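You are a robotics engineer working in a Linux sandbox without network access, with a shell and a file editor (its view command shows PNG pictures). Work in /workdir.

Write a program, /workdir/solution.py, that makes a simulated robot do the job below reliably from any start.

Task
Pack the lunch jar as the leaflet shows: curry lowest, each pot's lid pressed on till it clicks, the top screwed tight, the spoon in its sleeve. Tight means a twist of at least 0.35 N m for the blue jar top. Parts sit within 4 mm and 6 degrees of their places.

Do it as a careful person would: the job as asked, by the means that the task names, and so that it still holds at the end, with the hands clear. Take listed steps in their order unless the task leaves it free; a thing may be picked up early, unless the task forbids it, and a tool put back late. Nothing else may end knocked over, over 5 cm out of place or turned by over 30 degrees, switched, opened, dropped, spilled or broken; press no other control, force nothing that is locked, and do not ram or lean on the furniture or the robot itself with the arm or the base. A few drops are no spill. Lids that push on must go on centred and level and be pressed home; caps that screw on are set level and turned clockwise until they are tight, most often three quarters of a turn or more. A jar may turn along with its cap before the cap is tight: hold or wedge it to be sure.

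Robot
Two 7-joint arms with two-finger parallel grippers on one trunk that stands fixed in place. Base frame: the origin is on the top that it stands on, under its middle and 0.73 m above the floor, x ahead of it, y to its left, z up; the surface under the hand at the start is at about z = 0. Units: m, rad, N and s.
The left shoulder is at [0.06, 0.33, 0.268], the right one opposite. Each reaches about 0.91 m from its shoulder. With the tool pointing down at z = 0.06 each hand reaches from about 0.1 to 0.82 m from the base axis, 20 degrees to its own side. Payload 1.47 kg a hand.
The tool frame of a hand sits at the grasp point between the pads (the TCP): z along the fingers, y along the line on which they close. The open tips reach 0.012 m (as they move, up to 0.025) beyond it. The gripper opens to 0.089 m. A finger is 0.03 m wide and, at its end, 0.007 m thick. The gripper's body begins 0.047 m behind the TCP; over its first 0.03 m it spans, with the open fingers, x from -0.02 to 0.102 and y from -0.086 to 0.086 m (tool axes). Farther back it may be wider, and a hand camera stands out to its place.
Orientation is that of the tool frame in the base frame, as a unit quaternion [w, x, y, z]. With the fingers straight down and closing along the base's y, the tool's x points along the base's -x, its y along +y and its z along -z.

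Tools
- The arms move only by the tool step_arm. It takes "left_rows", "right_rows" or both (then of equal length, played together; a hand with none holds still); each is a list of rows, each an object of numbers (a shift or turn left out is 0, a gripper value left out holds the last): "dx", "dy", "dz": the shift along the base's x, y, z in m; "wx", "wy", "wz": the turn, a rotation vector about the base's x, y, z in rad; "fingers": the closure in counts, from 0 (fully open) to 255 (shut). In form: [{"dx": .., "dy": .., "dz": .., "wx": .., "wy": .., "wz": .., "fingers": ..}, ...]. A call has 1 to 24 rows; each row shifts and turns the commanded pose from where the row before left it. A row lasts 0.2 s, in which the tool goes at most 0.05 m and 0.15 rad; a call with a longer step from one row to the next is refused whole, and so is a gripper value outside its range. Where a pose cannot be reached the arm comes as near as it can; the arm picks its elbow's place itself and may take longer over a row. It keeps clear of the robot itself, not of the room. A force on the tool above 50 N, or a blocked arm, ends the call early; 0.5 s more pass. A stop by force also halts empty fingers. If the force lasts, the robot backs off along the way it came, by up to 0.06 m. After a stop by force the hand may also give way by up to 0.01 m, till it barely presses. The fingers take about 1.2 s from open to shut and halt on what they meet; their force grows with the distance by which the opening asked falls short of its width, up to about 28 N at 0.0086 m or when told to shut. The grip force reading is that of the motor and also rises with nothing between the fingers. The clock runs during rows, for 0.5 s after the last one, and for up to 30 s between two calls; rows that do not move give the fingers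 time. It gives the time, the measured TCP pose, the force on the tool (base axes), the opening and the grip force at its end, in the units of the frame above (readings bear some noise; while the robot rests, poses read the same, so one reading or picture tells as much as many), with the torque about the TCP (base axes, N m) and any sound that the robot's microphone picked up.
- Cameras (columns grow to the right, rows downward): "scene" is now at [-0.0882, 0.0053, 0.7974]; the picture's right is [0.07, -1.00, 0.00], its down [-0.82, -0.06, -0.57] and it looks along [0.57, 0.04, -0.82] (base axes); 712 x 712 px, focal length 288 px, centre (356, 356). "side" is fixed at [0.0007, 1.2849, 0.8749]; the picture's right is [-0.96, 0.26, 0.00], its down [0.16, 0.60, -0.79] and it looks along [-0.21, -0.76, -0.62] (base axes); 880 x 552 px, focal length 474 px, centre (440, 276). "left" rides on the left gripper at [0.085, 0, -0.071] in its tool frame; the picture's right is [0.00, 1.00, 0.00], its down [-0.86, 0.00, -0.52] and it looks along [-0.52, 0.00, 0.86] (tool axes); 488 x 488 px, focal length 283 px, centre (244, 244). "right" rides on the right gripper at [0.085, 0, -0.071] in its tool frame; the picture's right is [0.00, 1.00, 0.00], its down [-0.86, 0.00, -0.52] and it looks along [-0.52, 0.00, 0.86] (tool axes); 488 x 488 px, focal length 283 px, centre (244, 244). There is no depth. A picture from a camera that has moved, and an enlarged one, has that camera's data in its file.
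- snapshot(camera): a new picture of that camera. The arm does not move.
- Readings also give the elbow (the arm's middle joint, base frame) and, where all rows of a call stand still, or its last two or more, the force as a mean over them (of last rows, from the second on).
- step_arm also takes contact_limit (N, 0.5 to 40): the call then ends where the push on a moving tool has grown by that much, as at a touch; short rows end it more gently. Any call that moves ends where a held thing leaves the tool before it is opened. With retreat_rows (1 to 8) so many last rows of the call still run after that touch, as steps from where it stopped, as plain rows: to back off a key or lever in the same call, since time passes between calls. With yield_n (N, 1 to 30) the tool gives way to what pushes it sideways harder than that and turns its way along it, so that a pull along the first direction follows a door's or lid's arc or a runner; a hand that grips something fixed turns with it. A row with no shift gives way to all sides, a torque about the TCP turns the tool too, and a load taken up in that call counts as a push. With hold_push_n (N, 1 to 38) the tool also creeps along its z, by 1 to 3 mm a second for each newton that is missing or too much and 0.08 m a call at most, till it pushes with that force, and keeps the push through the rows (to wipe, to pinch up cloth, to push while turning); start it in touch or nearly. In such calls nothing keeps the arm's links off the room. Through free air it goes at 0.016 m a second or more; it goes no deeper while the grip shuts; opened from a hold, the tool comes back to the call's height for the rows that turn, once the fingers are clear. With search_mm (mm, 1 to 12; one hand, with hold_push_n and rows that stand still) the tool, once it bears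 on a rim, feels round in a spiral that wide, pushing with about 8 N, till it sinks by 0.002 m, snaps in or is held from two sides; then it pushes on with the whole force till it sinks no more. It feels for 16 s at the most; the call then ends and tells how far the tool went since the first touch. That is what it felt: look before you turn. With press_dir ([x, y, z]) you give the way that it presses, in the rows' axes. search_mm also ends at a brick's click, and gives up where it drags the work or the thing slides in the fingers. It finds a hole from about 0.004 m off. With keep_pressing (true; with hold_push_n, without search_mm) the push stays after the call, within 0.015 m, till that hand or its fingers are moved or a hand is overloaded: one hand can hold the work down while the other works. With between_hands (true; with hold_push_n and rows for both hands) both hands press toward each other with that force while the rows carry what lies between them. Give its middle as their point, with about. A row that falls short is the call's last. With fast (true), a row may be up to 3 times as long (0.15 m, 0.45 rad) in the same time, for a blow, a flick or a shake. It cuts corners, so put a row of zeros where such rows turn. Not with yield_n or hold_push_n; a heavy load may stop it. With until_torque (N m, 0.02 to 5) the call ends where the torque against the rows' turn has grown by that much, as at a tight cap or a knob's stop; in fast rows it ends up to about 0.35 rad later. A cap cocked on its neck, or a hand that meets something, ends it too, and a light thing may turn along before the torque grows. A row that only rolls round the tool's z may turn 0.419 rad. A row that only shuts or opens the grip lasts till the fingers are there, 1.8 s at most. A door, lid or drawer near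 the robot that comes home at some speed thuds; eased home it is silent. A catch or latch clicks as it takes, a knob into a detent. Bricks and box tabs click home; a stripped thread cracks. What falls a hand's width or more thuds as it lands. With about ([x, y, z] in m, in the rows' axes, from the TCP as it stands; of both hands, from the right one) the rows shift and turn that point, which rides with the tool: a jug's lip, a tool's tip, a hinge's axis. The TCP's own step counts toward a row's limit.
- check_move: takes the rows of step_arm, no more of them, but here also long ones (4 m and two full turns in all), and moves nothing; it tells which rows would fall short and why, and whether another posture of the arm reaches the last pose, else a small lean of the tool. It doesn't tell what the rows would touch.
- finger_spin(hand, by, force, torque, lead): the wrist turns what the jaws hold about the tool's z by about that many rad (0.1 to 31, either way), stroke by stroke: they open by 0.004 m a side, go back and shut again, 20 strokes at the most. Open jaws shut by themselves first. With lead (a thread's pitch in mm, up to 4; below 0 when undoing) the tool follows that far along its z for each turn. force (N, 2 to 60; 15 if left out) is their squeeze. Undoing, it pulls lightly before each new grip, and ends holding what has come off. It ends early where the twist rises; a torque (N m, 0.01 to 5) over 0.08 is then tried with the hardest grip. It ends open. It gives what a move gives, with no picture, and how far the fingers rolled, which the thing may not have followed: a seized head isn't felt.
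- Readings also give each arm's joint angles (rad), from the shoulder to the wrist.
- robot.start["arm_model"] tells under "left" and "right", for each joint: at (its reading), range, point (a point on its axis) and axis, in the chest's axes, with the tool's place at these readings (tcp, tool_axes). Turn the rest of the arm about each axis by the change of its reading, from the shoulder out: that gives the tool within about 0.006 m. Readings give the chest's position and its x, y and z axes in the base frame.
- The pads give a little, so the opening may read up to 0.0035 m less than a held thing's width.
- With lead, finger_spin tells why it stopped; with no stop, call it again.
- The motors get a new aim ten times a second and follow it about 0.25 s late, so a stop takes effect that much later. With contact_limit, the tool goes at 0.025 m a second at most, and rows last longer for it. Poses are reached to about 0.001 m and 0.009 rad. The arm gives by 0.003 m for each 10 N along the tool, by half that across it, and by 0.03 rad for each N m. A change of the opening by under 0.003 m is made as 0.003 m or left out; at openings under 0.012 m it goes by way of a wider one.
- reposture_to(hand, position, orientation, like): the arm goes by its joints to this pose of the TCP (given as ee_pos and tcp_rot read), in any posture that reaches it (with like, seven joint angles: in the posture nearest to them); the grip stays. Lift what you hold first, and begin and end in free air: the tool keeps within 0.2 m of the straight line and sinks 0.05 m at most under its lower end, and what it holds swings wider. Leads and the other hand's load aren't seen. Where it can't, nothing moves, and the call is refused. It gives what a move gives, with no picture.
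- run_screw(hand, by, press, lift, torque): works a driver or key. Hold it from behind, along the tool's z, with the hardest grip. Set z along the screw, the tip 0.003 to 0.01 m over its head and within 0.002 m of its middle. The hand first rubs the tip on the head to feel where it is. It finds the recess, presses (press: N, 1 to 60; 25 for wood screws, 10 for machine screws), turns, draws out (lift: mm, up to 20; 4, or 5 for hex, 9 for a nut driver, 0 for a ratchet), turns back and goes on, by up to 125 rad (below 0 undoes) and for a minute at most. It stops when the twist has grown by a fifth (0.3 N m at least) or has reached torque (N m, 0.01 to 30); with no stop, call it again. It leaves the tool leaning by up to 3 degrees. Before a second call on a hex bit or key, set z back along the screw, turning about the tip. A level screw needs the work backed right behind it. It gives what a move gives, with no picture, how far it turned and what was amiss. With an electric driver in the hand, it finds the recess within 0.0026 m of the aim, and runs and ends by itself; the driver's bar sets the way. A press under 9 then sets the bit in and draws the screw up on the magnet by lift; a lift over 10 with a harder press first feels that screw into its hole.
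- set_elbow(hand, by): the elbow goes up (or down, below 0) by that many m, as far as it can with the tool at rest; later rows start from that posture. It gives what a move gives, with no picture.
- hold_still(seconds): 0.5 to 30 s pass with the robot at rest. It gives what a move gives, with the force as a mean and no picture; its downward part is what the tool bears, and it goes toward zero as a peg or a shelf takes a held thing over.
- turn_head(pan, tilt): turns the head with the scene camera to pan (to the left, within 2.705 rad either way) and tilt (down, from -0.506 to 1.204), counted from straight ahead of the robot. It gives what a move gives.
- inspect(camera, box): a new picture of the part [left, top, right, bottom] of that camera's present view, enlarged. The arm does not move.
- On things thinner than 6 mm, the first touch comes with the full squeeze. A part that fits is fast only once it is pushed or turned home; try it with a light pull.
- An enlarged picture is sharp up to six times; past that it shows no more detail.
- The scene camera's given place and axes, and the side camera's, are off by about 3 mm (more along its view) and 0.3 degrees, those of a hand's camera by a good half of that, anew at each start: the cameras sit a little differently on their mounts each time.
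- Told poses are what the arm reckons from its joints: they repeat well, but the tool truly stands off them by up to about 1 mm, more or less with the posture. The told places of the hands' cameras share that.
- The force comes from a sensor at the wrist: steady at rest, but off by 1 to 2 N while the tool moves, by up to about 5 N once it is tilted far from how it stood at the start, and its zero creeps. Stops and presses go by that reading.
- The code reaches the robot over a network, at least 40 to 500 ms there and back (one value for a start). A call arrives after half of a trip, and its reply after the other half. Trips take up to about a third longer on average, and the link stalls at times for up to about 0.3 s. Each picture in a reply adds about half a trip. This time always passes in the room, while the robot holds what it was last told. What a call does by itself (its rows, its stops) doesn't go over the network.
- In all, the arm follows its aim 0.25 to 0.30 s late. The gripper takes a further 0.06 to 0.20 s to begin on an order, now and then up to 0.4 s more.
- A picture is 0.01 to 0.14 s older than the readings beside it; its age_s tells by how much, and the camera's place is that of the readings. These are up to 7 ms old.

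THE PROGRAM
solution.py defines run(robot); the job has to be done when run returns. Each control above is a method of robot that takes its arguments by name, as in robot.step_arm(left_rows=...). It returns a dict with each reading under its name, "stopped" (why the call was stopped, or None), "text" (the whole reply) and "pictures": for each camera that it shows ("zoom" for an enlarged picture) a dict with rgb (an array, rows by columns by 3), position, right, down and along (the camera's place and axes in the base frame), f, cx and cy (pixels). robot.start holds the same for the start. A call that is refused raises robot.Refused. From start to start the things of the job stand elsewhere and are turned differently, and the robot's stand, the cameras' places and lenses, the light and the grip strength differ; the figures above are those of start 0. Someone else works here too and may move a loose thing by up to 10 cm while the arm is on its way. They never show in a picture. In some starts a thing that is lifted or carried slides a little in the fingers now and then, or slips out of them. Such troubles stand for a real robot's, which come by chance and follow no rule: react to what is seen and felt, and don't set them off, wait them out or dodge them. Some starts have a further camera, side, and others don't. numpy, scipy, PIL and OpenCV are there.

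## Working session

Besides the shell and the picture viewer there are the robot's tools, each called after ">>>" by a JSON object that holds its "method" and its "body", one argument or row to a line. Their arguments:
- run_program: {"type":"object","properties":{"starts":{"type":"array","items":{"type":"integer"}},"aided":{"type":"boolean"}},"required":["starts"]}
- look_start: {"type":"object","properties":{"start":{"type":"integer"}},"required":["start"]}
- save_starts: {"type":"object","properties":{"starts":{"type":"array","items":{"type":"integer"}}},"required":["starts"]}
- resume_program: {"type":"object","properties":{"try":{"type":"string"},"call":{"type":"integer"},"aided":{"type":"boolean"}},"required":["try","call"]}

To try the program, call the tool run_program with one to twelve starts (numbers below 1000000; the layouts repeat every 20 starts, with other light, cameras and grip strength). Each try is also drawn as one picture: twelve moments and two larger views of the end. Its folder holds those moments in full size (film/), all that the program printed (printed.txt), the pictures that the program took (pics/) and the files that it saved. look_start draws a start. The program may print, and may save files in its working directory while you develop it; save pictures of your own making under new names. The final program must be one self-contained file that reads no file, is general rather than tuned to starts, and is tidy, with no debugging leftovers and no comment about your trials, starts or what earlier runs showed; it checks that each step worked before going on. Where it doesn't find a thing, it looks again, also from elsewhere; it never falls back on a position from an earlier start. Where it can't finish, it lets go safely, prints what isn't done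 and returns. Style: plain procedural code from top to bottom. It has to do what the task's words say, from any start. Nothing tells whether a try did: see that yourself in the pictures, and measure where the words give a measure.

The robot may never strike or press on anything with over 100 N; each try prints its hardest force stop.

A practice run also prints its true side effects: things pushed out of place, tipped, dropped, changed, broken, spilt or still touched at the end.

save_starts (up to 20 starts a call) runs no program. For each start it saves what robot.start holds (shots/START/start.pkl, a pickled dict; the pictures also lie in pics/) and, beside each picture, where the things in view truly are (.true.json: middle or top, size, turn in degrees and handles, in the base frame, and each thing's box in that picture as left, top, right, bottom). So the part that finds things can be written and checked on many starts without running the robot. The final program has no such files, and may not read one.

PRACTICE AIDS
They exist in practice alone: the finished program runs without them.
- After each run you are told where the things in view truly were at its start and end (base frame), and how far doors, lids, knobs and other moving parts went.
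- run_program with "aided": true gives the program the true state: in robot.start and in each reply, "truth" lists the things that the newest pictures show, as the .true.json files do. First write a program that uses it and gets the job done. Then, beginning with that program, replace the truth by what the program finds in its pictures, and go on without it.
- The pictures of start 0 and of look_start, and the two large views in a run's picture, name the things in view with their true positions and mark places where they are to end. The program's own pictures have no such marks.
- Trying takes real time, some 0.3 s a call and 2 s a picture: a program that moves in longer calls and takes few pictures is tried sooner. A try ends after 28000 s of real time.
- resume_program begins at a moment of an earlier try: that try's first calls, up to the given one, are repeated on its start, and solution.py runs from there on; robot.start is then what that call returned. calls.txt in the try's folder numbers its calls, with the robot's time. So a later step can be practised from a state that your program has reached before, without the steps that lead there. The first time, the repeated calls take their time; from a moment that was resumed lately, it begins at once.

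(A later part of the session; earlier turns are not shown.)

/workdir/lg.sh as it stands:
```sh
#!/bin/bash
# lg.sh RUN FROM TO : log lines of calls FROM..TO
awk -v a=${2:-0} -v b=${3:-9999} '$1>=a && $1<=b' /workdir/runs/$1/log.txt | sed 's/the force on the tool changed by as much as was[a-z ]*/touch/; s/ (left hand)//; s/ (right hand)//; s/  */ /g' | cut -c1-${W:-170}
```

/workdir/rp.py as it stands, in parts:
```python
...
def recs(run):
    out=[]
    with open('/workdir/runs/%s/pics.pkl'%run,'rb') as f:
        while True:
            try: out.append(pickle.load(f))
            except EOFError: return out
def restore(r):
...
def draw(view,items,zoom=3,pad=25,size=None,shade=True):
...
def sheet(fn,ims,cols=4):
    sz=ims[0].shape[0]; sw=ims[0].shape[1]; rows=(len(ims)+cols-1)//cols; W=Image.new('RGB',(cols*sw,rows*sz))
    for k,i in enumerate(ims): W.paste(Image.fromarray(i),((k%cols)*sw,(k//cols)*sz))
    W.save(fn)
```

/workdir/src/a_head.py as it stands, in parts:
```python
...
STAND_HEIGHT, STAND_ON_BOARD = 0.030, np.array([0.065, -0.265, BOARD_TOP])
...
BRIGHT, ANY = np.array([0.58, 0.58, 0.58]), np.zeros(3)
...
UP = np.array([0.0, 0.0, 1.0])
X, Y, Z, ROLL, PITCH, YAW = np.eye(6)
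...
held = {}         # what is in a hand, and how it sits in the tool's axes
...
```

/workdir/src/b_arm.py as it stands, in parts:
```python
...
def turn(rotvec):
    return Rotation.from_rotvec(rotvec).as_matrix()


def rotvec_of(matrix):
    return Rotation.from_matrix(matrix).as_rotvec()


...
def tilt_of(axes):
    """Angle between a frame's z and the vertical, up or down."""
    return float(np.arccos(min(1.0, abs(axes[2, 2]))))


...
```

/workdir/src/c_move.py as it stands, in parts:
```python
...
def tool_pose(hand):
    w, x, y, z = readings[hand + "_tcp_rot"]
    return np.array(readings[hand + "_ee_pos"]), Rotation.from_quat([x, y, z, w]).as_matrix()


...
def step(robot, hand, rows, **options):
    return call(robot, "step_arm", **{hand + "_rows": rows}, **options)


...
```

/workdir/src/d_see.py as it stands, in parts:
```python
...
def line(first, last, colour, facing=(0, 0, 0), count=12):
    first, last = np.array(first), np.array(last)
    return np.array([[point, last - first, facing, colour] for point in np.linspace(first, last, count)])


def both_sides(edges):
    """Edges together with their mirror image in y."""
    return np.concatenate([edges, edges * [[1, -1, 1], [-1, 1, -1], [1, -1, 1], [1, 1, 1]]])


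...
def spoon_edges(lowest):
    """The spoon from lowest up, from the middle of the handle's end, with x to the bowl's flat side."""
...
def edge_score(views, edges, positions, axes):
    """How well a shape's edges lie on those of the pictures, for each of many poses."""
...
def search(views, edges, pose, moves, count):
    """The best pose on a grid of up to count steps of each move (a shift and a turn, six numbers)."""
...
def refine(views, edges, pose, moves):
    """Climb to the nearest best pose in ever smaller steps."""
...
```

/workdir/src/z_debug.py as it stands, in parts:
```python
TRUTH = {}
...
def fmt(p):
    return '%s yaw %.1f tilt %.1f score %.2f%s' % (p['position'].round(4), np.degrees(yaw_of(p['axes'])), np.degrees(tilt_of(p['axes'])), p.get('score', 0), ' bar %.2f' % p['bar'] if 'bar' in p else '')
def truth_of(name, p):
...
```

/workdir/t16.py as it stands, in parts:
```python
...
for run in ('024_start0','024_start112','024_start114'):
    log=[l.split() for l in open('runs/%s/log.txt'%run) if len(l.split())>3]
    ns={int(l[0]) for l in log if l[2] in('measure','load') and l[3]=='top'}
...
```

```bash
cd /workdir && ./lg.sh 026_start112 105 150 | grep -v found;  ./lg.sh 026_start112 270 | grep -v "found\|plan"; cat > t17.py <<'EOF'
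from rp import *
ims=[]
for run,ns in (('026_start102',(255,257)),('026_start114',(269,285))):
    for r in recs(run):
        if r['n'] in ns:
            v=restore(r); t=TRUTH['lunch spoon']; ax=turn(UP*np.radians(t['yaw']))
            p={'position':np.array(t['centre'])-UP*.064+.001*ax[:,0],'axes':ax}
            p=refine([v],spoon_edges(STAND_HEIGHT),p,[.0005*X,.0005*Y]); print(fmt(p))
            ims.append(draw(v,[(spoon_edges(STAND_HEIGHT),p)],size=480,shade=False))
for run,ns in (('026_start102',(262,267,270,275)),):
    for r in recs(run):
        if r['n'] in ns:
            v=restore(r); t=TRUTH['lunch spoon']; position,axes=tool_pose(held['hand'])
            p={'position':position+axes@held['position'],'axes':axes@held['axes']}
            im=np.asarray(r['pic']['rgb'])[...,:3]; print(im.shape, r['pic']['f'])
            ims.append(draw(v,[(spoon_edges(0),p)],size=480,shade=False,pad=60))
sheet('/tmp/a.png',ims,4)
EOF
python t17.py
```

```text
105 208s plan to lift the green pot left 0.1 [ 0.51 -0.1 0. 2.68 -0. 0.56 1.05] tilt 0
109 212s measure green lid [0.3628 0.1599 0.0386] yaw 30.1 tilt 1.1 score 1.28 moved [ 1.1 -0.3 -0.5] | err [-0.1 -0. -0.4] true yaw 30 tilt 0
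111 216s measure green lid [0.3629 0.16 0.039 ] yaw 30.3 tilt 0.6 score 1.21 moved [0.1 0.1 0.4] | err [-0. 0. 0.] true yaw 30 tilt 0
116 226s weight 3.01
117 226s load green lid 0.98 [ 0. -0.8 30.1] tilt [0.2 0.1] w 0.0139 | err [-0.5 -0.1 -0.2] true yaw 30 tilt 0
117 226s plan to place the green lid left 0.2 [ 0.83 0.12 0. 2.23 -0. 0.79 0.81] tilt 0
120 230s load green lid 0.71 [ 0.4 -0.8 29.7] tilt [ 0.3 -0.2] w 0.0139 | err [-0.9 0.3 0.3] true yaw -1 tilt 0
120 230s measure jar [ 0.3708 -0.0104 0.012 ] yaw 0.0 tilt 0.0 score 0.89 moved [-1.1 0.8 0. ] | err [-0.2 0.7 0. ] true yaw 179 tilt 0
123 235s load green lid 0.69 [-1.7 -0.9 29.4] tilt [6.2 0.7] w 0.0139 | err [-1.6 1.1 0.8] true yaw -1 tilt 0
123 235s measure jar [ 0.37 -0.0101 0.012 ] yaw 0.0 tilt 0.0 score 0.66 moved [-0.9 0.3 0. ] | err [-1. 1. 0.] true yaw 179 tilt 0
125 237s load green lid 0.69 [-1.3 -0.4 29.2] tilt [6.1 0.2] w 0.0139 | err [-1.4 0.8 0.5] true yaw -2 tilt 6
125 237s measure jar [ 0.3712 -0.0104 0.012 ] yaw 0.0 tilt 0.0 score 0.53 moved [ 1.2 -0.3 0. ] | err [0.2 0.7 0. ] true yaw 179 tilt 0
126 240s step_arm ['stopped in row 6: touch'] [0.3675, -0.0107, 0.1668] [-0.6, 0.1, -2.3] 0.0139
126 240s TROUBLE the green pot caught in the jar
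130 243s plan to place the green lid left 0.1 [ 0.87 0.07 0. 2.32 -0.12 0.68 0.94] tilt 6
133 247s load green lid 0.66 [-0. -0.9 30.1] tilt [1.8 0.7] w 0.0139 | err [0.1 0. 0.2] true yaw -1 tilt 6
133 247s measure jar [ 0.3708 -0.0102 0.012 ] yaw 0.0 tilt 0.0 score 0.92 moved [ 5.4 -0.1 0. ] | err [-0.2 0.9 0. ] true yaw 179 tilt 0
136 252s load green lid 0.76 [ 0.2 -0.8 29.7] tilt [ 0.2 -0.1] w 0.0139 | err [-0.7 1.2 0.2] true yaw -1 tilt 2
136 252s measure jar [ 0.3703 -0.0099 0.012 ] yaw 0.0 tilt 0.0 score 0.63 moved [-0.5 0.3 0. ] | err [-0.7 1.2 0. ] true yaw 179 tilt 0
138 254s load green lid 0.77 [-0.1 -0.7 30.1] tilt [-0.1 -0.2] w 0.0139 | err [-0.1 0. 0.3] true yaw -1 tilt 0
138 254s measure jar [ 0.3703 -0.0105 0.012 ] yaw 0.0 tilt 0.0 score 0.68 moved [-0. -0.6 0. ] | err [-0.7 0.6 0. ] true yaw 179 tilt 0
140 261s step_arm ['stopped in row 8: touch'] [0.37, -0.0109, 0.1216] [-0.3, 0.0, -2.1] 0.0139
140 261s pot short 0.0035 [ 0.37 -0.0109 0.1216]
143 264s measure green lid [ 0.3701 -0.0105 0.0909] yaw -1.3 tilt 0.8 score 0.95 moved [ 0.2 -0.4 0.9] | err [-0.8 0.6 -0.1] true yaw -1 tilt 0
143 264s plan to lift the red lid left 3.0 [ 1.16 0.92 0.2 1.22 -0.19 1.01 -0.47] tilt 0
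146 269s measure red lid [ 0.255 -0.3139 0.0111] yaw 75.0 tilt 1.4 score 1.21 moved [ 6.9 -0.4 -0.9] | err [-0.1 0.9 -0.9] true yaw 75 tilt 0
148 274s measure red lid [ 0.2547 -0.3138 0.0119] yaw 74.9 tilt 0.6 score 1.12 moved [-0.3 0.1 0.8] | err [-0.3 1.1 -0.1] true yaw 75 tilt 0
277 526s sleeve [ 0.371 -0.0069 0.012 ] yaw 176.1 tilt 0.0 score 0.69 | err [-1. 0.6 -0. ] true yaw 176 tilt 0
280 531s spoon [ 0.3652 -0.2646 0.012 ] yaw -90.0 tilt 0.0 score 0.34 | err [0.2 0.4 0. ] true yaw -90 tilt 0
282 534s spoon [ 0.3652 -0.2645 0.012 ] yaw -90.0 tilt 0.0 score 0.30 | err [0.2 0.5 0. ] true yaw -90 tilt 0
287 542s load spoon 0.45 [ -8.8 -0.2 113.4] tilt [-2.7 0.2] w 0.0337 | err [ 0.1 1.1 -1.5] true yaw -90 tilt 0
292 556s load spoon 0.61 [-12.2 -0.2 115.3] tilt [-0.9 0.2] w 0.0337 | err [ 1.7 0.3 -2.6] true yaw 176 tilt 2
292 556s sleeve [ 0.3715 -0.0069 0.012 ] yaw 176.1 tilt 0.0 score 0.80 | err [-0.5 0.6 -0. ] true yaw 176 tilt 0
293 558s off [ 0.3 -0.5 3.2]
294 561s step_arm ['stopped in row 10: touch'] [0.298, -0.0013, 0.189] [-0.9, -0.5, 1.1] 0.0337
297 563s load spoon 0.63 [-12. -0.4 114.3] tilt [-0.5 0.3] w 0.0337 | err [ 1.3 0.7 -1.4] true yaw 176 tilt 1
297 563s sleeve [ 0.3716 -0.007 0.012 ] yaw 176.1 tilt 0.0 score 0.78 | err [-0.4 0.5 -0. ] true yaw 176 tilt 0
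298 566s off [ 0.1 -0.2 2.5]
300 573s spoon short 0.0002 [ 0.2989 -0.0018 0.1393]
[ 0.4155 -0.2143  0.012 ] yaw -90.0 tilt 0.0 score 0.32
[ 0.4149 -0.2155  0.012 ] yaw -90.0 tilt 0.0 score 0.33
[ 0.3665 -0.2644  0.012 ] yaw -90.0 tilt 0.0 score 0.29
[ 0.3651 -0.266   0.012 ] yaw -90.0 tilt 0.0 score 0.30
(488, 488, 3) 529.6
(488, 488, 3) 529.6
(488, 488, 3) 529.6
(488, 488, 3) 529.6
```

View /tmp/a.png

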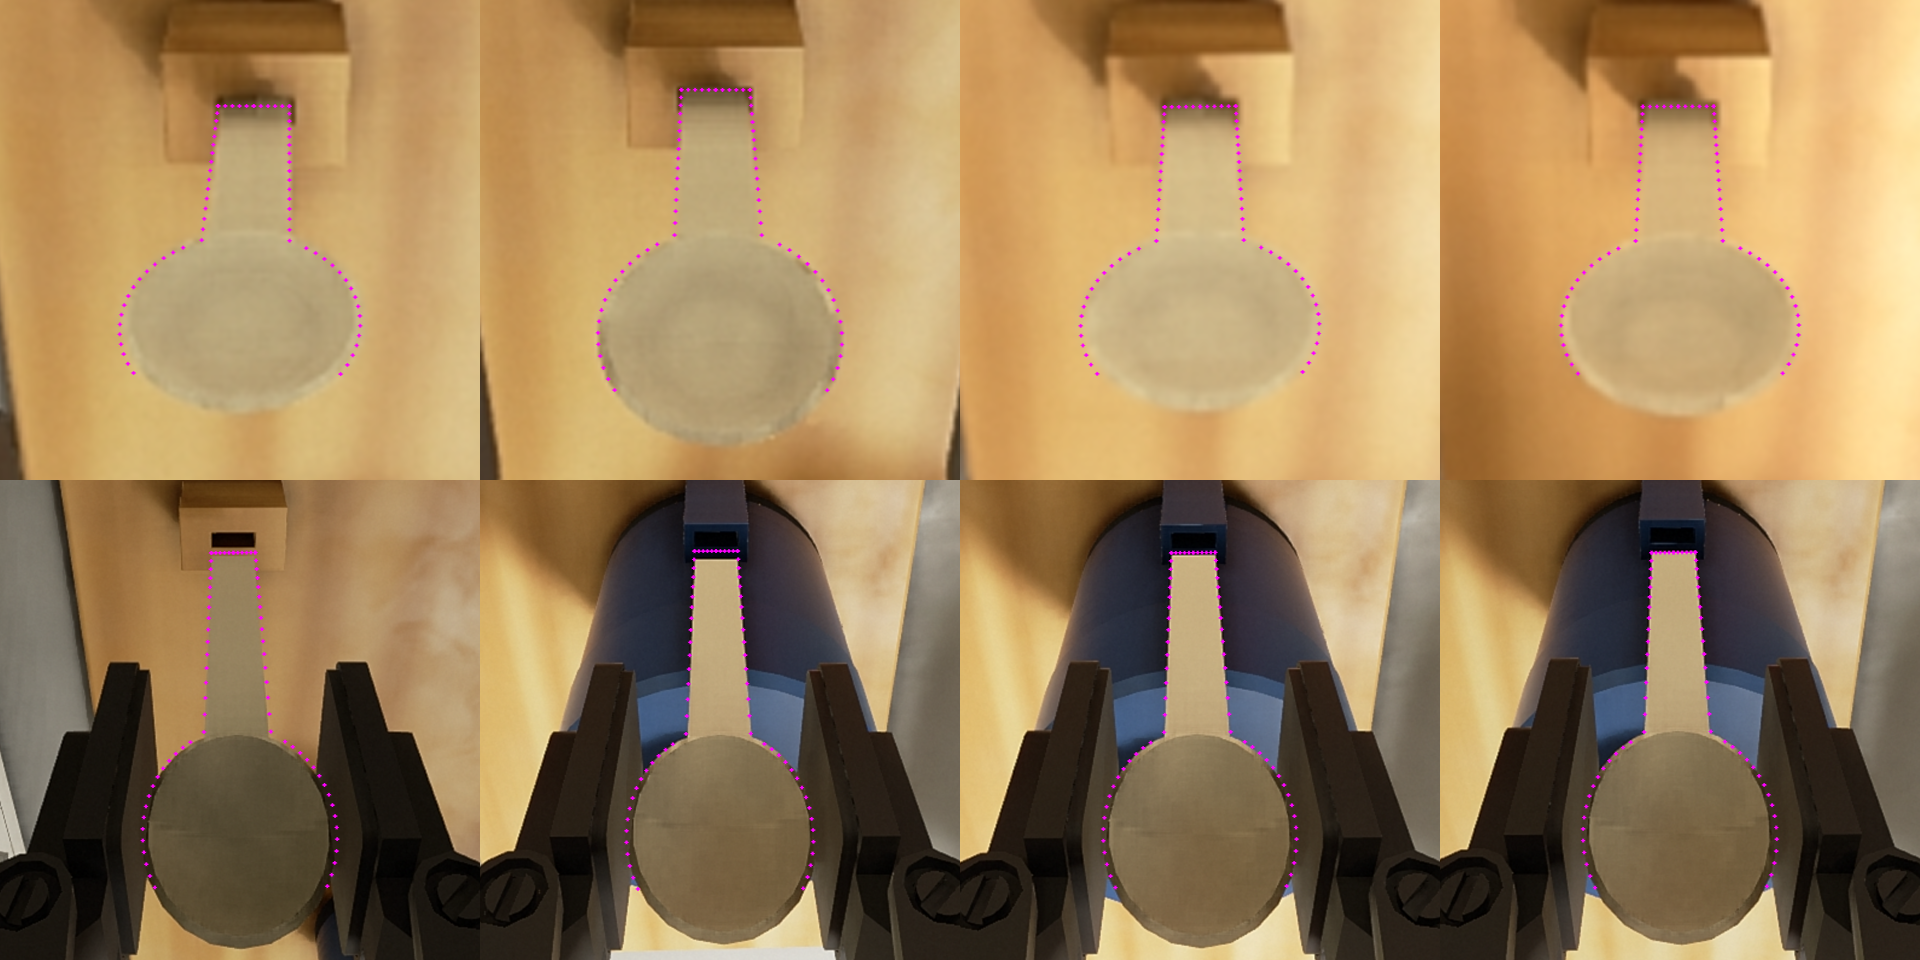

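```bash
cd /workdir && cat > t18.py <<'EOF'
from rp import *
ims=[]
for run,ns in (('026_start102',(270,)),('026_start112',(282,287,297))):
    for r in recs(run):
        if r['n'] in ns:
            im=np.asarray(r['pic']['rgb'])[...,:3]
            print(r['n'],TRUTH and '', [t for t in r['readings']['truth'] if 'spoon' in t['name']])
            ims.append(cv2.resize((255*(im/255.)**0.7).astype('u1'),None,fx=1.9,fy=1.9,interpolation=cv2.INTER_CUBIC))
sheet('/tmp/a.png',ims,2)
EOF
python t18.py
```

```text
270 {} [{'name': 'lunch spoon', 'centre': [0.313, -0.008, 0.154], 'size': [0.007, 0.034, 0.128], 'yaw': -92.0, 'tilt': 0, 'foot_top_z': [0.09, 0.218]}]
282 {} [{'name': 'lunch spoon', 'centre': [0.365, -0.264, 0.076], 'size': [0.007, 0.034, 0.128], 'yaw': -90.0, 'tilt': 0, 'foot_top_z': [0.012, 0.14]}]
287 {} [{'name': 'lunch spoon', 'centre': [0.365, -0.264, 0.121], 'size': [0.007, 0.034, 0.128], 'yaw': -90.0, 'tilt': 0, 'foot_top_z': [0.057, 0.185]}]
297 {} [{'name': 'lunch spoon', 'centre': [0.311, -0.004, 0.156], 'size': [0.007, 0.034, 0.128], 'yaw': 176.0, 'tilt': 1, 'foot_top_z': [0.092, 0.22]}]
```

View /tmp/a.png

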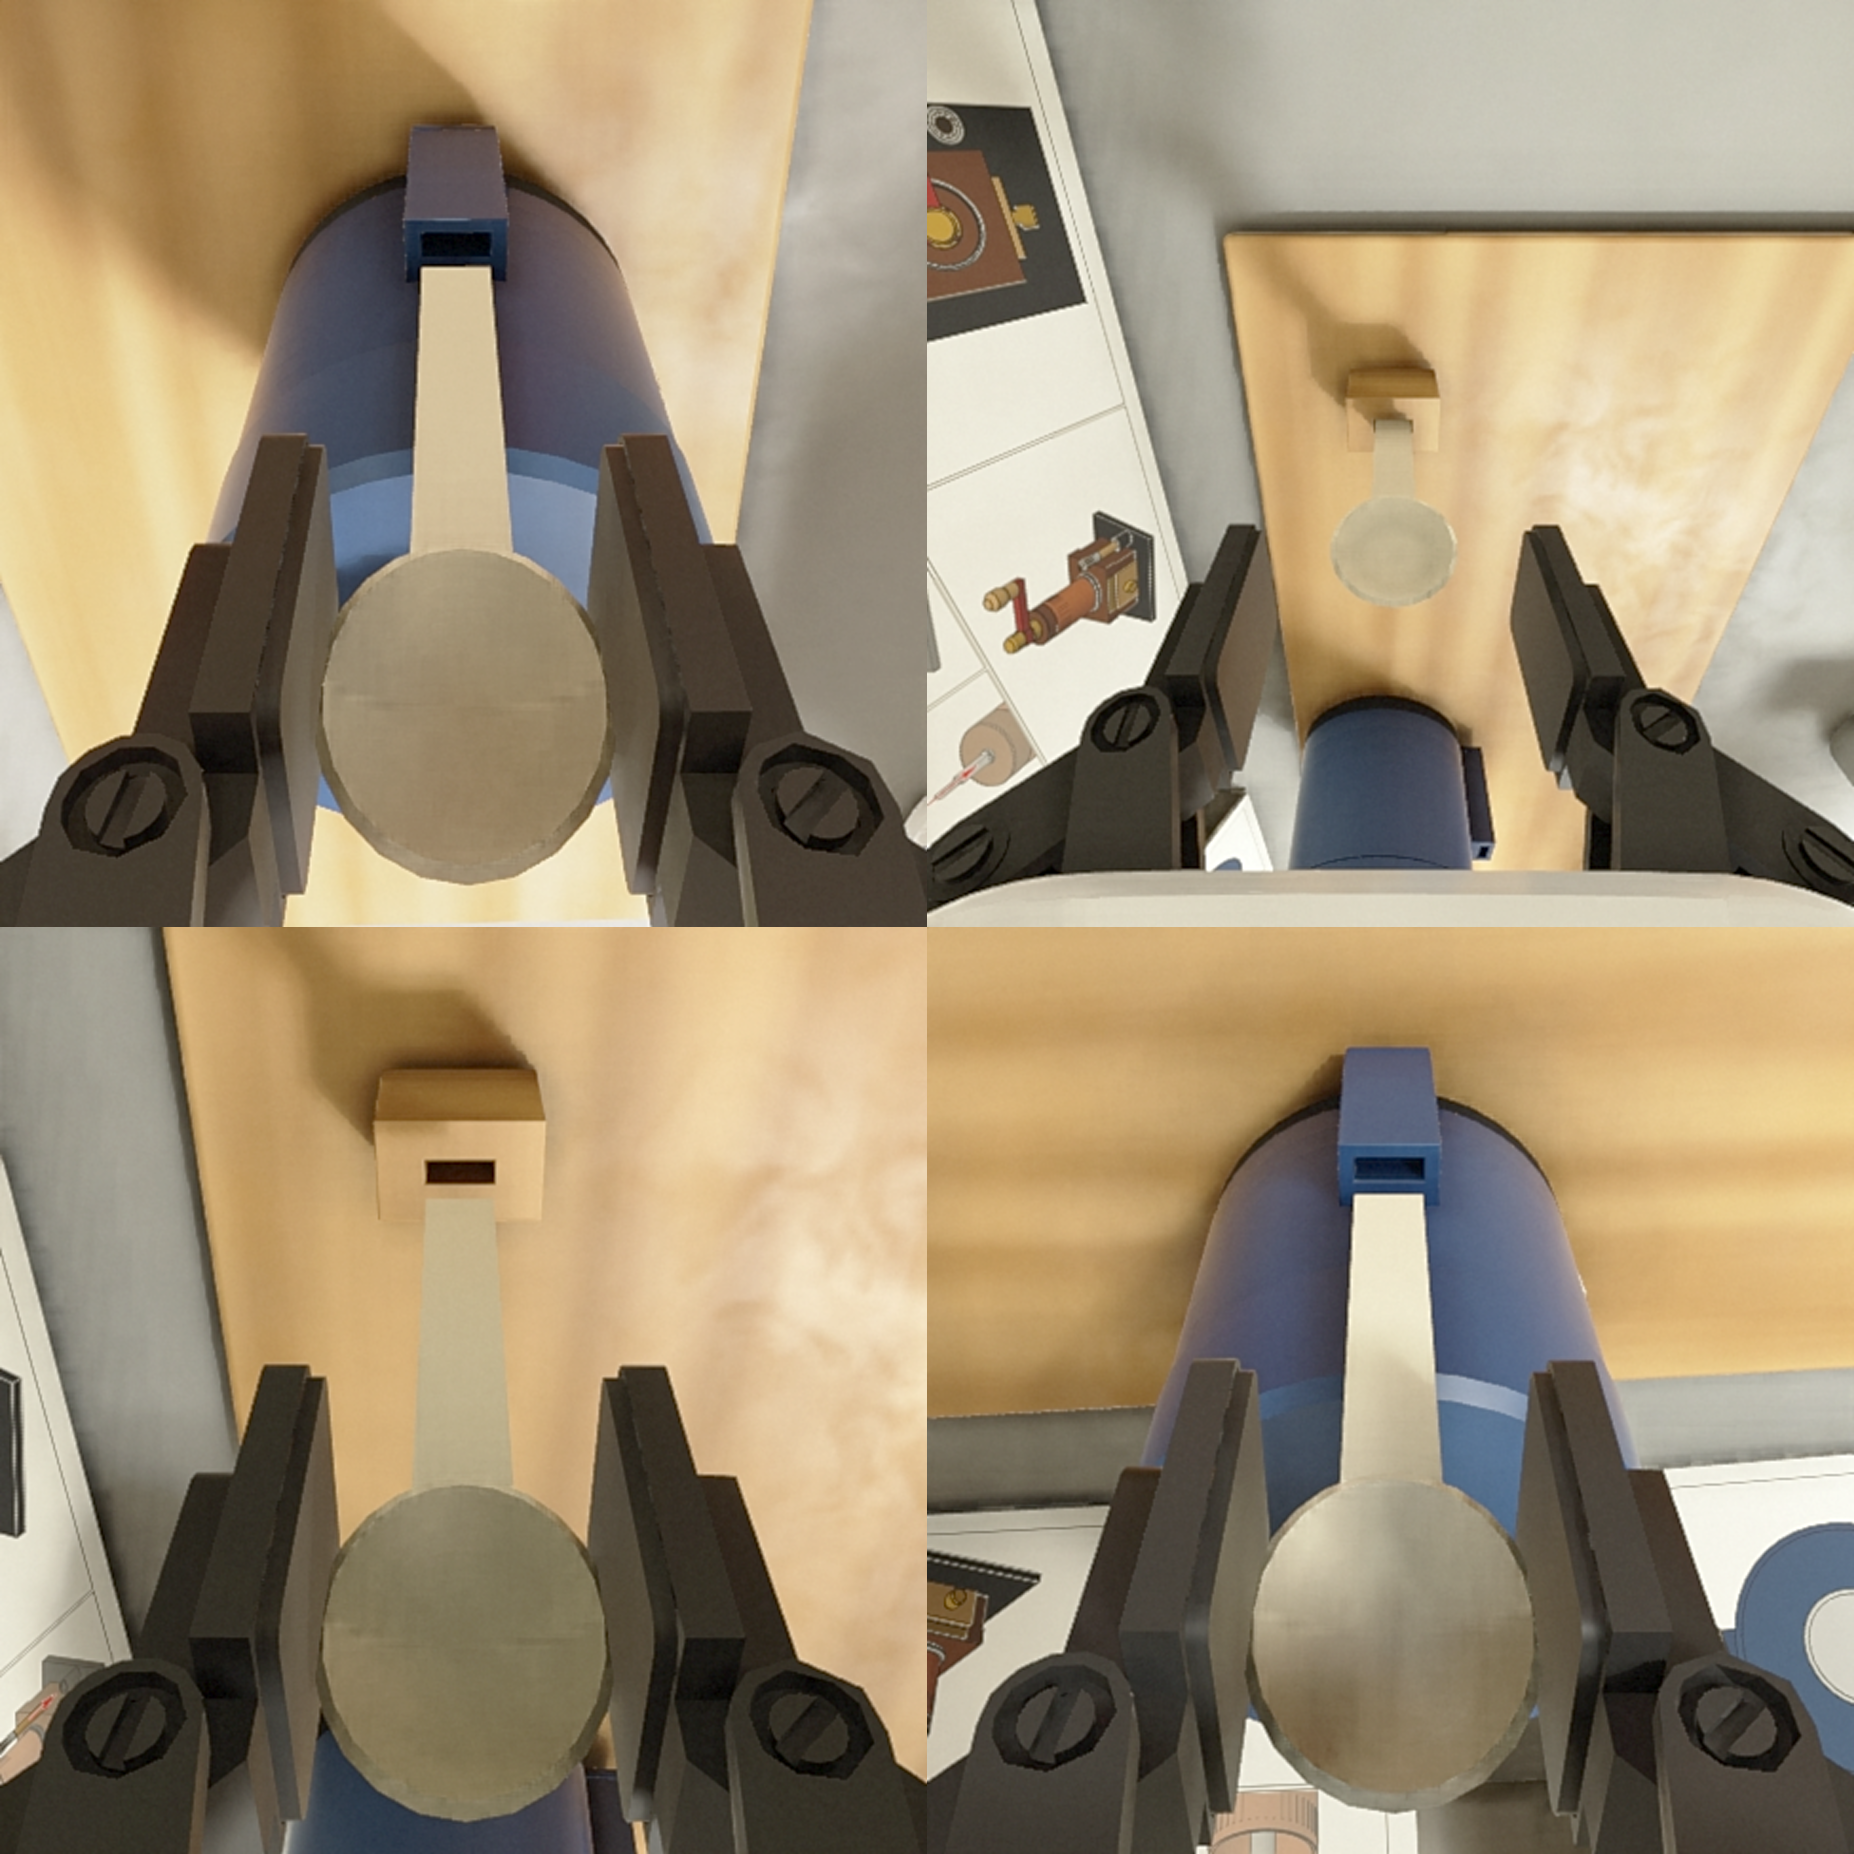

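```bash
cd /workdir && cat > t19.py <<'EOF'
from rp import *
from scipy.optimize import minimize
def dbg(*a): pass
items=[]
for run in ('026_start102','026_start112','026_start114'):
    log=[l.split() for l in open('runs/%s/log.txt'%run) if len(l.split())>3]
    ns={int(l[0]) for l in log if l[2]=='spoon' and l[3]!='short' or l[2:4]==['load','spoon']}
    for r in recs(run):
        if r['n'] in ns:
            v=restore(r); t=TRUTH['lunch spoon']; ax=turn(UP*np.radians(t['yaw']))
            items.append((v,{'position':np.array(t['centre'])-UP*.064+.001*ax[:,0],'axes':ax},bool(held),t,r['n']))
PALE=np.array([-.3,0.1,.95])
def bowl(p,c=ANY):
    x,a,b,zc=p[:4]
    return np.array([[(x,a*np.sin(t),zc-b*np.cos(t)),(0,a*np.cos(t),b*np.sin(t)),ANY,c] for t in np.linspace(.55,3.05,24)])
def stand(p):
    x,y,z=p[4:7]
    return np.concatenate([line((x,0,z),(x,y,z),ANY,count=8),line((x,y,z),(-x,y,z),ANY,count=8),line((x,y,0),(x,y,z),ANY,count=6),line((x,0,0),(x,y,0),ANY,count=6)])
def handle(low,c=ANY):
    return np.concatenate([line((.0015,.007,low),(.0015,.007,.082),c,count=16),line((.0015,0,low),(.0015,.007,low),c,count=6)])
def model(p,h):
    return both_sides(np.concatenate([bowl(p),handle(0)])) if h else both_sides(np.concatenate([bowl(p,PALE),handle(.03,PALE),stand(p)]))
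p=np.array([.0025,.017,.023,.105,.012,.017,.030])
poses=[q for _,q,*_ in items]
for it in range(4):
    for k,(v,_,h,t,n) in enumerate(items):
        mv=[.0005*X,.0005*Y]+([.0005*Z,.004*ROLL,.004*PITCH] if h else [])
        if it==0: poses[k]=search([v],model(p,h),poses[k],[.0007*X,.0007*Y]+([.0007*Z,.01*ROLL,.01*PITCH] if h else []),2)
        poses[k]=refine([v],model(p,h),poses[k],mv)
    f=lambda p:-np.mean([edge_score([v],model(p,h),q['position'][None],q['axes'])[0] for (v,_,h,*_),q in zip(items,poses)])
    for j in range(7):
        c=p[j]+np.arange(-12,13)*.00025; s=[f(np.r_[p[:j],x,p[j+1:]]) for x in c]; p[j]=c[np.argmin(s)]
    print(p*1e3,f(p))
ims=[]
for (v,q0,h,t,n),q in zip(items,poses):
    c=q['position']+q['axes']@[-.001,0,.064]
    print(n,h,'%.2f'%q['score'],((c-t['centre'])@q0['axes']*1e3).round(1),'tilt %.1f'%np.degrees(tilt_of(q['axes'])),t['tilt'])
    ims.append(draw(v,[(model(p,h),q)],size=400,shade=False))
sheet('/tmp/a.png',ims,5)
EOF
python t19.py
```

```text
[  2.5   17.    23.   105.    11.75  18.    29.5 ] -0.5462943021556669
[  2.5  17.   23.  105.   11.5  18.   29. ] -0.5489901642286926
[  2.5  17.   23.  105.   11.5  18.   29. ] -0.5495274424479506
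[  2.5  17.   23.  105.   11.5  18.   29. ] -0.5495274424479506
255 False 0.54 [-0.3  0.2  0. ] tilt 0.0 0
257 False 0.44 [-0.1 -0.1  0. ] tilt 0.0 0
262 True 0.45 [-0.9  0.3  0.1] tilt 0.6 0
267 True 0.61 [-0.6 -0.6 -1.6] tilt 1.2 2
270 True 0.68 [-0.9 -0.7 -0.2] tilt 0.3 0
275 True 0.67 [-0.5  0.2 -0.1] tilt 0.3 0
280 False 0.59 [-0.9  0.4  0. ] tilt 0.0 0
282 False 0.48 [-1.   0.4  0. ] tilt 0.0 0
287 True 0.45 [-1.1  0.1  0.1] tilt 0.4 0
292 True 0.59 [ 0.7 -0.4 -1.4] tilt 0.9 2
297 True 0.64 [ 0.3 -0.8  0.7] tilt 1.1 1
269 False 0.49 [0.  1.4 0. ] tilt 0.0 0
285 False 0.52 [ 1.2 -0.   0. ] tilt 0.0 0
```

View /tmp/a.png

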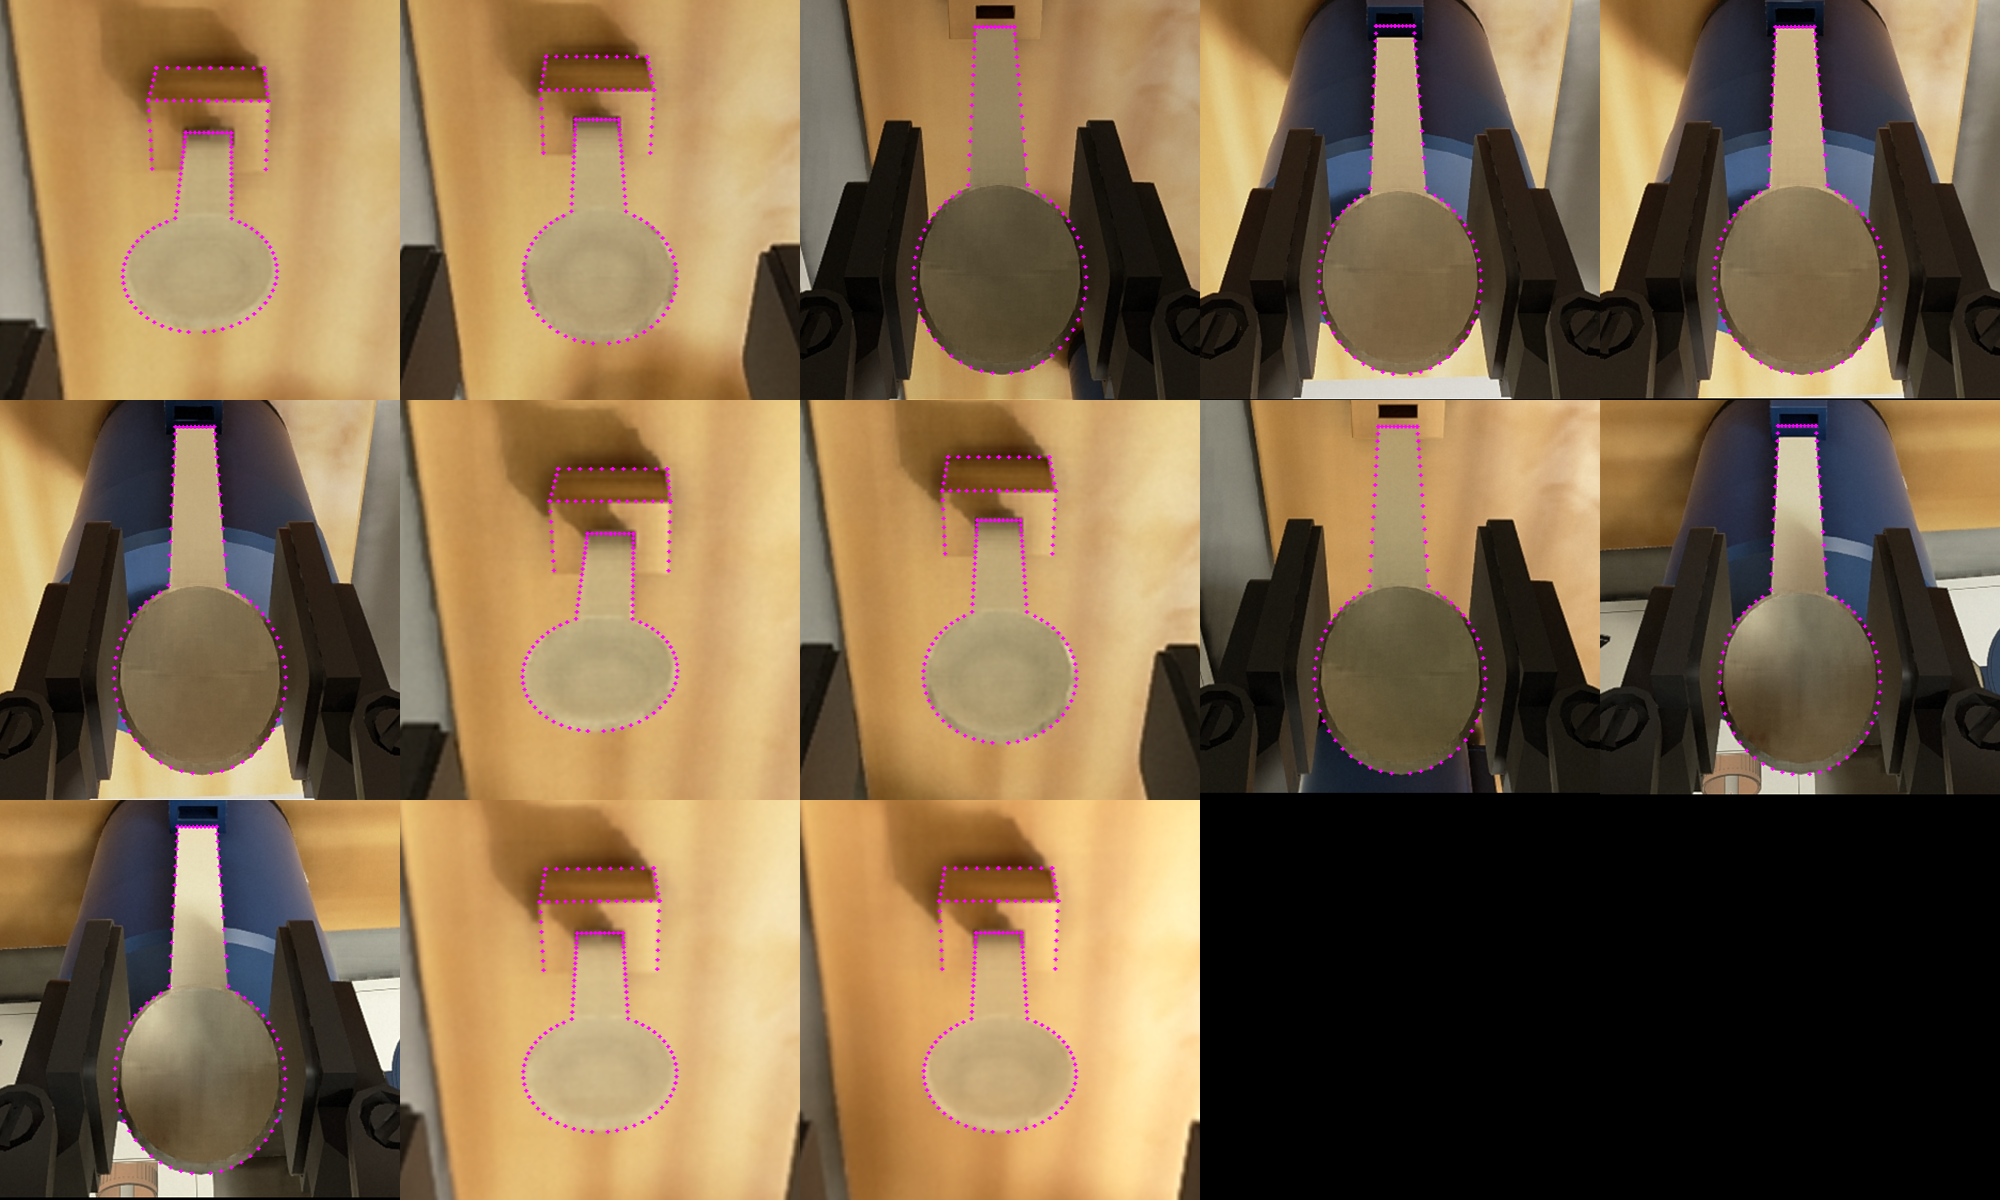

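```bash
cd /workdir && cat > p3.py <<'EOF'
def probe(robot):
    h=held['hand']; p0=tool_pose(h)[0]; a0=tool_pose(h)[1]
    def s(tag,rows,**k):
        step(robot,h,rows,**k); p,a=tool_pose(h); tip=p+a@held['position']-(p0+a0@held['position'])
        print(tag,((p-p0)*1e3).round(1),(rotvec_of(a@a0.T)*1e3).round(1),'tip',(tip*1e3).round(1))
    for i in range(3): s('still',[{}]*2)
    for i in range(3):
        s('down',[{'dz':-.001}]*6,contact_limit=2); s('up',[{'dz':.003}]*2)
    for i in range(3): s('x',[{'dx':.0003}])
    for i in range(3): s('y',[{'dy':.0003}])
    for i in range(3): s('z',[{'dz':-.001}])
    for i in range(2): s('slow',[{'dz':-.0003}]*6)
    s('hold',[{}]*10)
EOF
python probe.py 026_start102 270 p3.py
```

```text
state from picture 270
```

>>> {"method": "resume_program", "body": {
  "try": "026_start102",
  "call": 270,
  "aided": true
}}

```text
start 102: the program ran to its end; ended at 475 s after 21 calls; force stops 0; side effects: jar spoon is still touched; picture: runs/027_start102/film.png
truly, at the start (base frame, m): lunch jar middle [0.315, 0.043, 0.064], turned -90.0 degrees; yellow curry pot middle [0.285, 0.175, 0.032], turned -90.0 degrees; green rice pot middle [0.442, 0.078, 0.03], turned -24.0 degrees; red relish pot middle [0.285, -0.095, 0.025], turned -90.0 degrees; lunch spoon middle [0.415, -0.214, 0.076], turned -90.0 degrees; yellow pot lid middle [0.23, 0.286, 0.019], turned -170.0 degrees; green pot lid middle [0.457, 0.282, 0.019], turned 90.0 degrees; red pot lid middle [0.207, -0.223, 0.016], turned -79.0 degrees; blue jar top middle [0.439, -0.121, 0.039], turned -171.0 degrees; lunch jar leaflet middle [0.629, 0.314, 0.133], turned -90.0 degrees; beech board middle [0.35, 0.05, 0.021], turned -90.0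 degrees; hand mill leaflet middle [0.627, -0.17, 0.133], turned -90.0 degrees
truly, at the end (base frame, m): lunch jar middle [0.314, 0.045, 0.064], turned -92.0 degrees; yellow curry pot middle [0.315, 0.052, 0.04], turned -92.0 degrees; green rice pot middle [0.314, 0.051, 0.082], turned -146.0 degrees; red relish pot middle [0.315, 0.051, 0.117], turned -92.0 degrees; lunch spoon middle [0.314, -0.006, 0.146], turned -92.0 degrees; yellow pot lid middle [0.315, 0.052, 0.057], turned -92.0 degrees; green pot lid middle [0.314, 0.051, 0.097], turned -92.0 degrees; red pot lid middle [0.315, 0.051, 0.127], turned -93.0 degrees; blue jar top middle [0.314, 0.052, 0.131], turned -137.0 degrees; beech board middle [0.35, 0.05, 0.021], turned -90.0 degrees; hand mill leaflet middle [0.627, -0.17, 0.133], turned -90.0 degrees
still [0. 0. 0.] [0. 0. 0.] tip [0. 0. 0.]
still [-0.1  0.   0. ] [0. 0. 0.] tip [-0.1  0.   0. ]
still [-0.1  0.   0. ] [0. 0. 0.] tip [-0.1  0.   0. ]
down [ 0.1  0.2 -6.6] [0. 0. 0.] tip [ 0.1  0.2 -6.6]
up [ 0.4  0.2 -0.3] [0. 0. 0.] tip [ 0.4  0.2 -0.3]
down [ 0.   0.1 -6.7] [0. 0. 0.] tip [ 0.   0.1 -6.7]
up [ 0.3  0.2 -0.1] [ 1.4 -1.4 -0. ] tip [ 0.5  0.4 -0.1]
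down [ 0.   0.2 -7.1] [0. 0. 0.] tip [ 0.   0.2 -7.1]
up [ 0.2  0.3 -0.6] [0. 0. 0.] tip [ 0.2  0.3 -0.6]
x [ 0.1  0.3 -0.7] [0. 0. 0.] tip [ 0.1  0.3 -0.7]
x [ 1.2  0.3 -0.6] [0. 0. 0.] tip [ 1.2  0.3 -0.6]
x [ 1.1  0.3 -0.6] [0. 0. 0.] tip [ 1.1  0.3 -0.6]
y [ 1.1  0.3 -0.6] [0. 0. 0.] tip [ 1.1  0.3 -0.6]
y [ 1.1  0.3 -0.6] [0. 0. 0.] tip [ 1.1  0.3 -0.6]
y [ 1.1  1.2 -0.6] [0. 0. 0.] tip [ 1.1  1.2 -0.6]
z [ 1.3  1.2 -1.9] [0. 0. 0.] tip [ 1.3  1.2 -1.9]
z [ 1.2  1.2 -1.8] [0. 0. 0.] tip [ 1.2  1.2 -1.8]
z [ 1.   1.1 -3.1] [0. 0. 0.] tip [ 1.   1.1 -3.1]
slow [ 1.   1.1 -5. ] [0. 0. 0.] tip [ 1.   1.1 -5. ]
slow [ 0.9  1.1 -7.7] [0. 0. 0.] tip [ 0.9  1.1 -7.7]
hold [ 0.9  1.2 -7.5] [0. 0. 0.] tip [ 0.9  1.2 -7.5]
```

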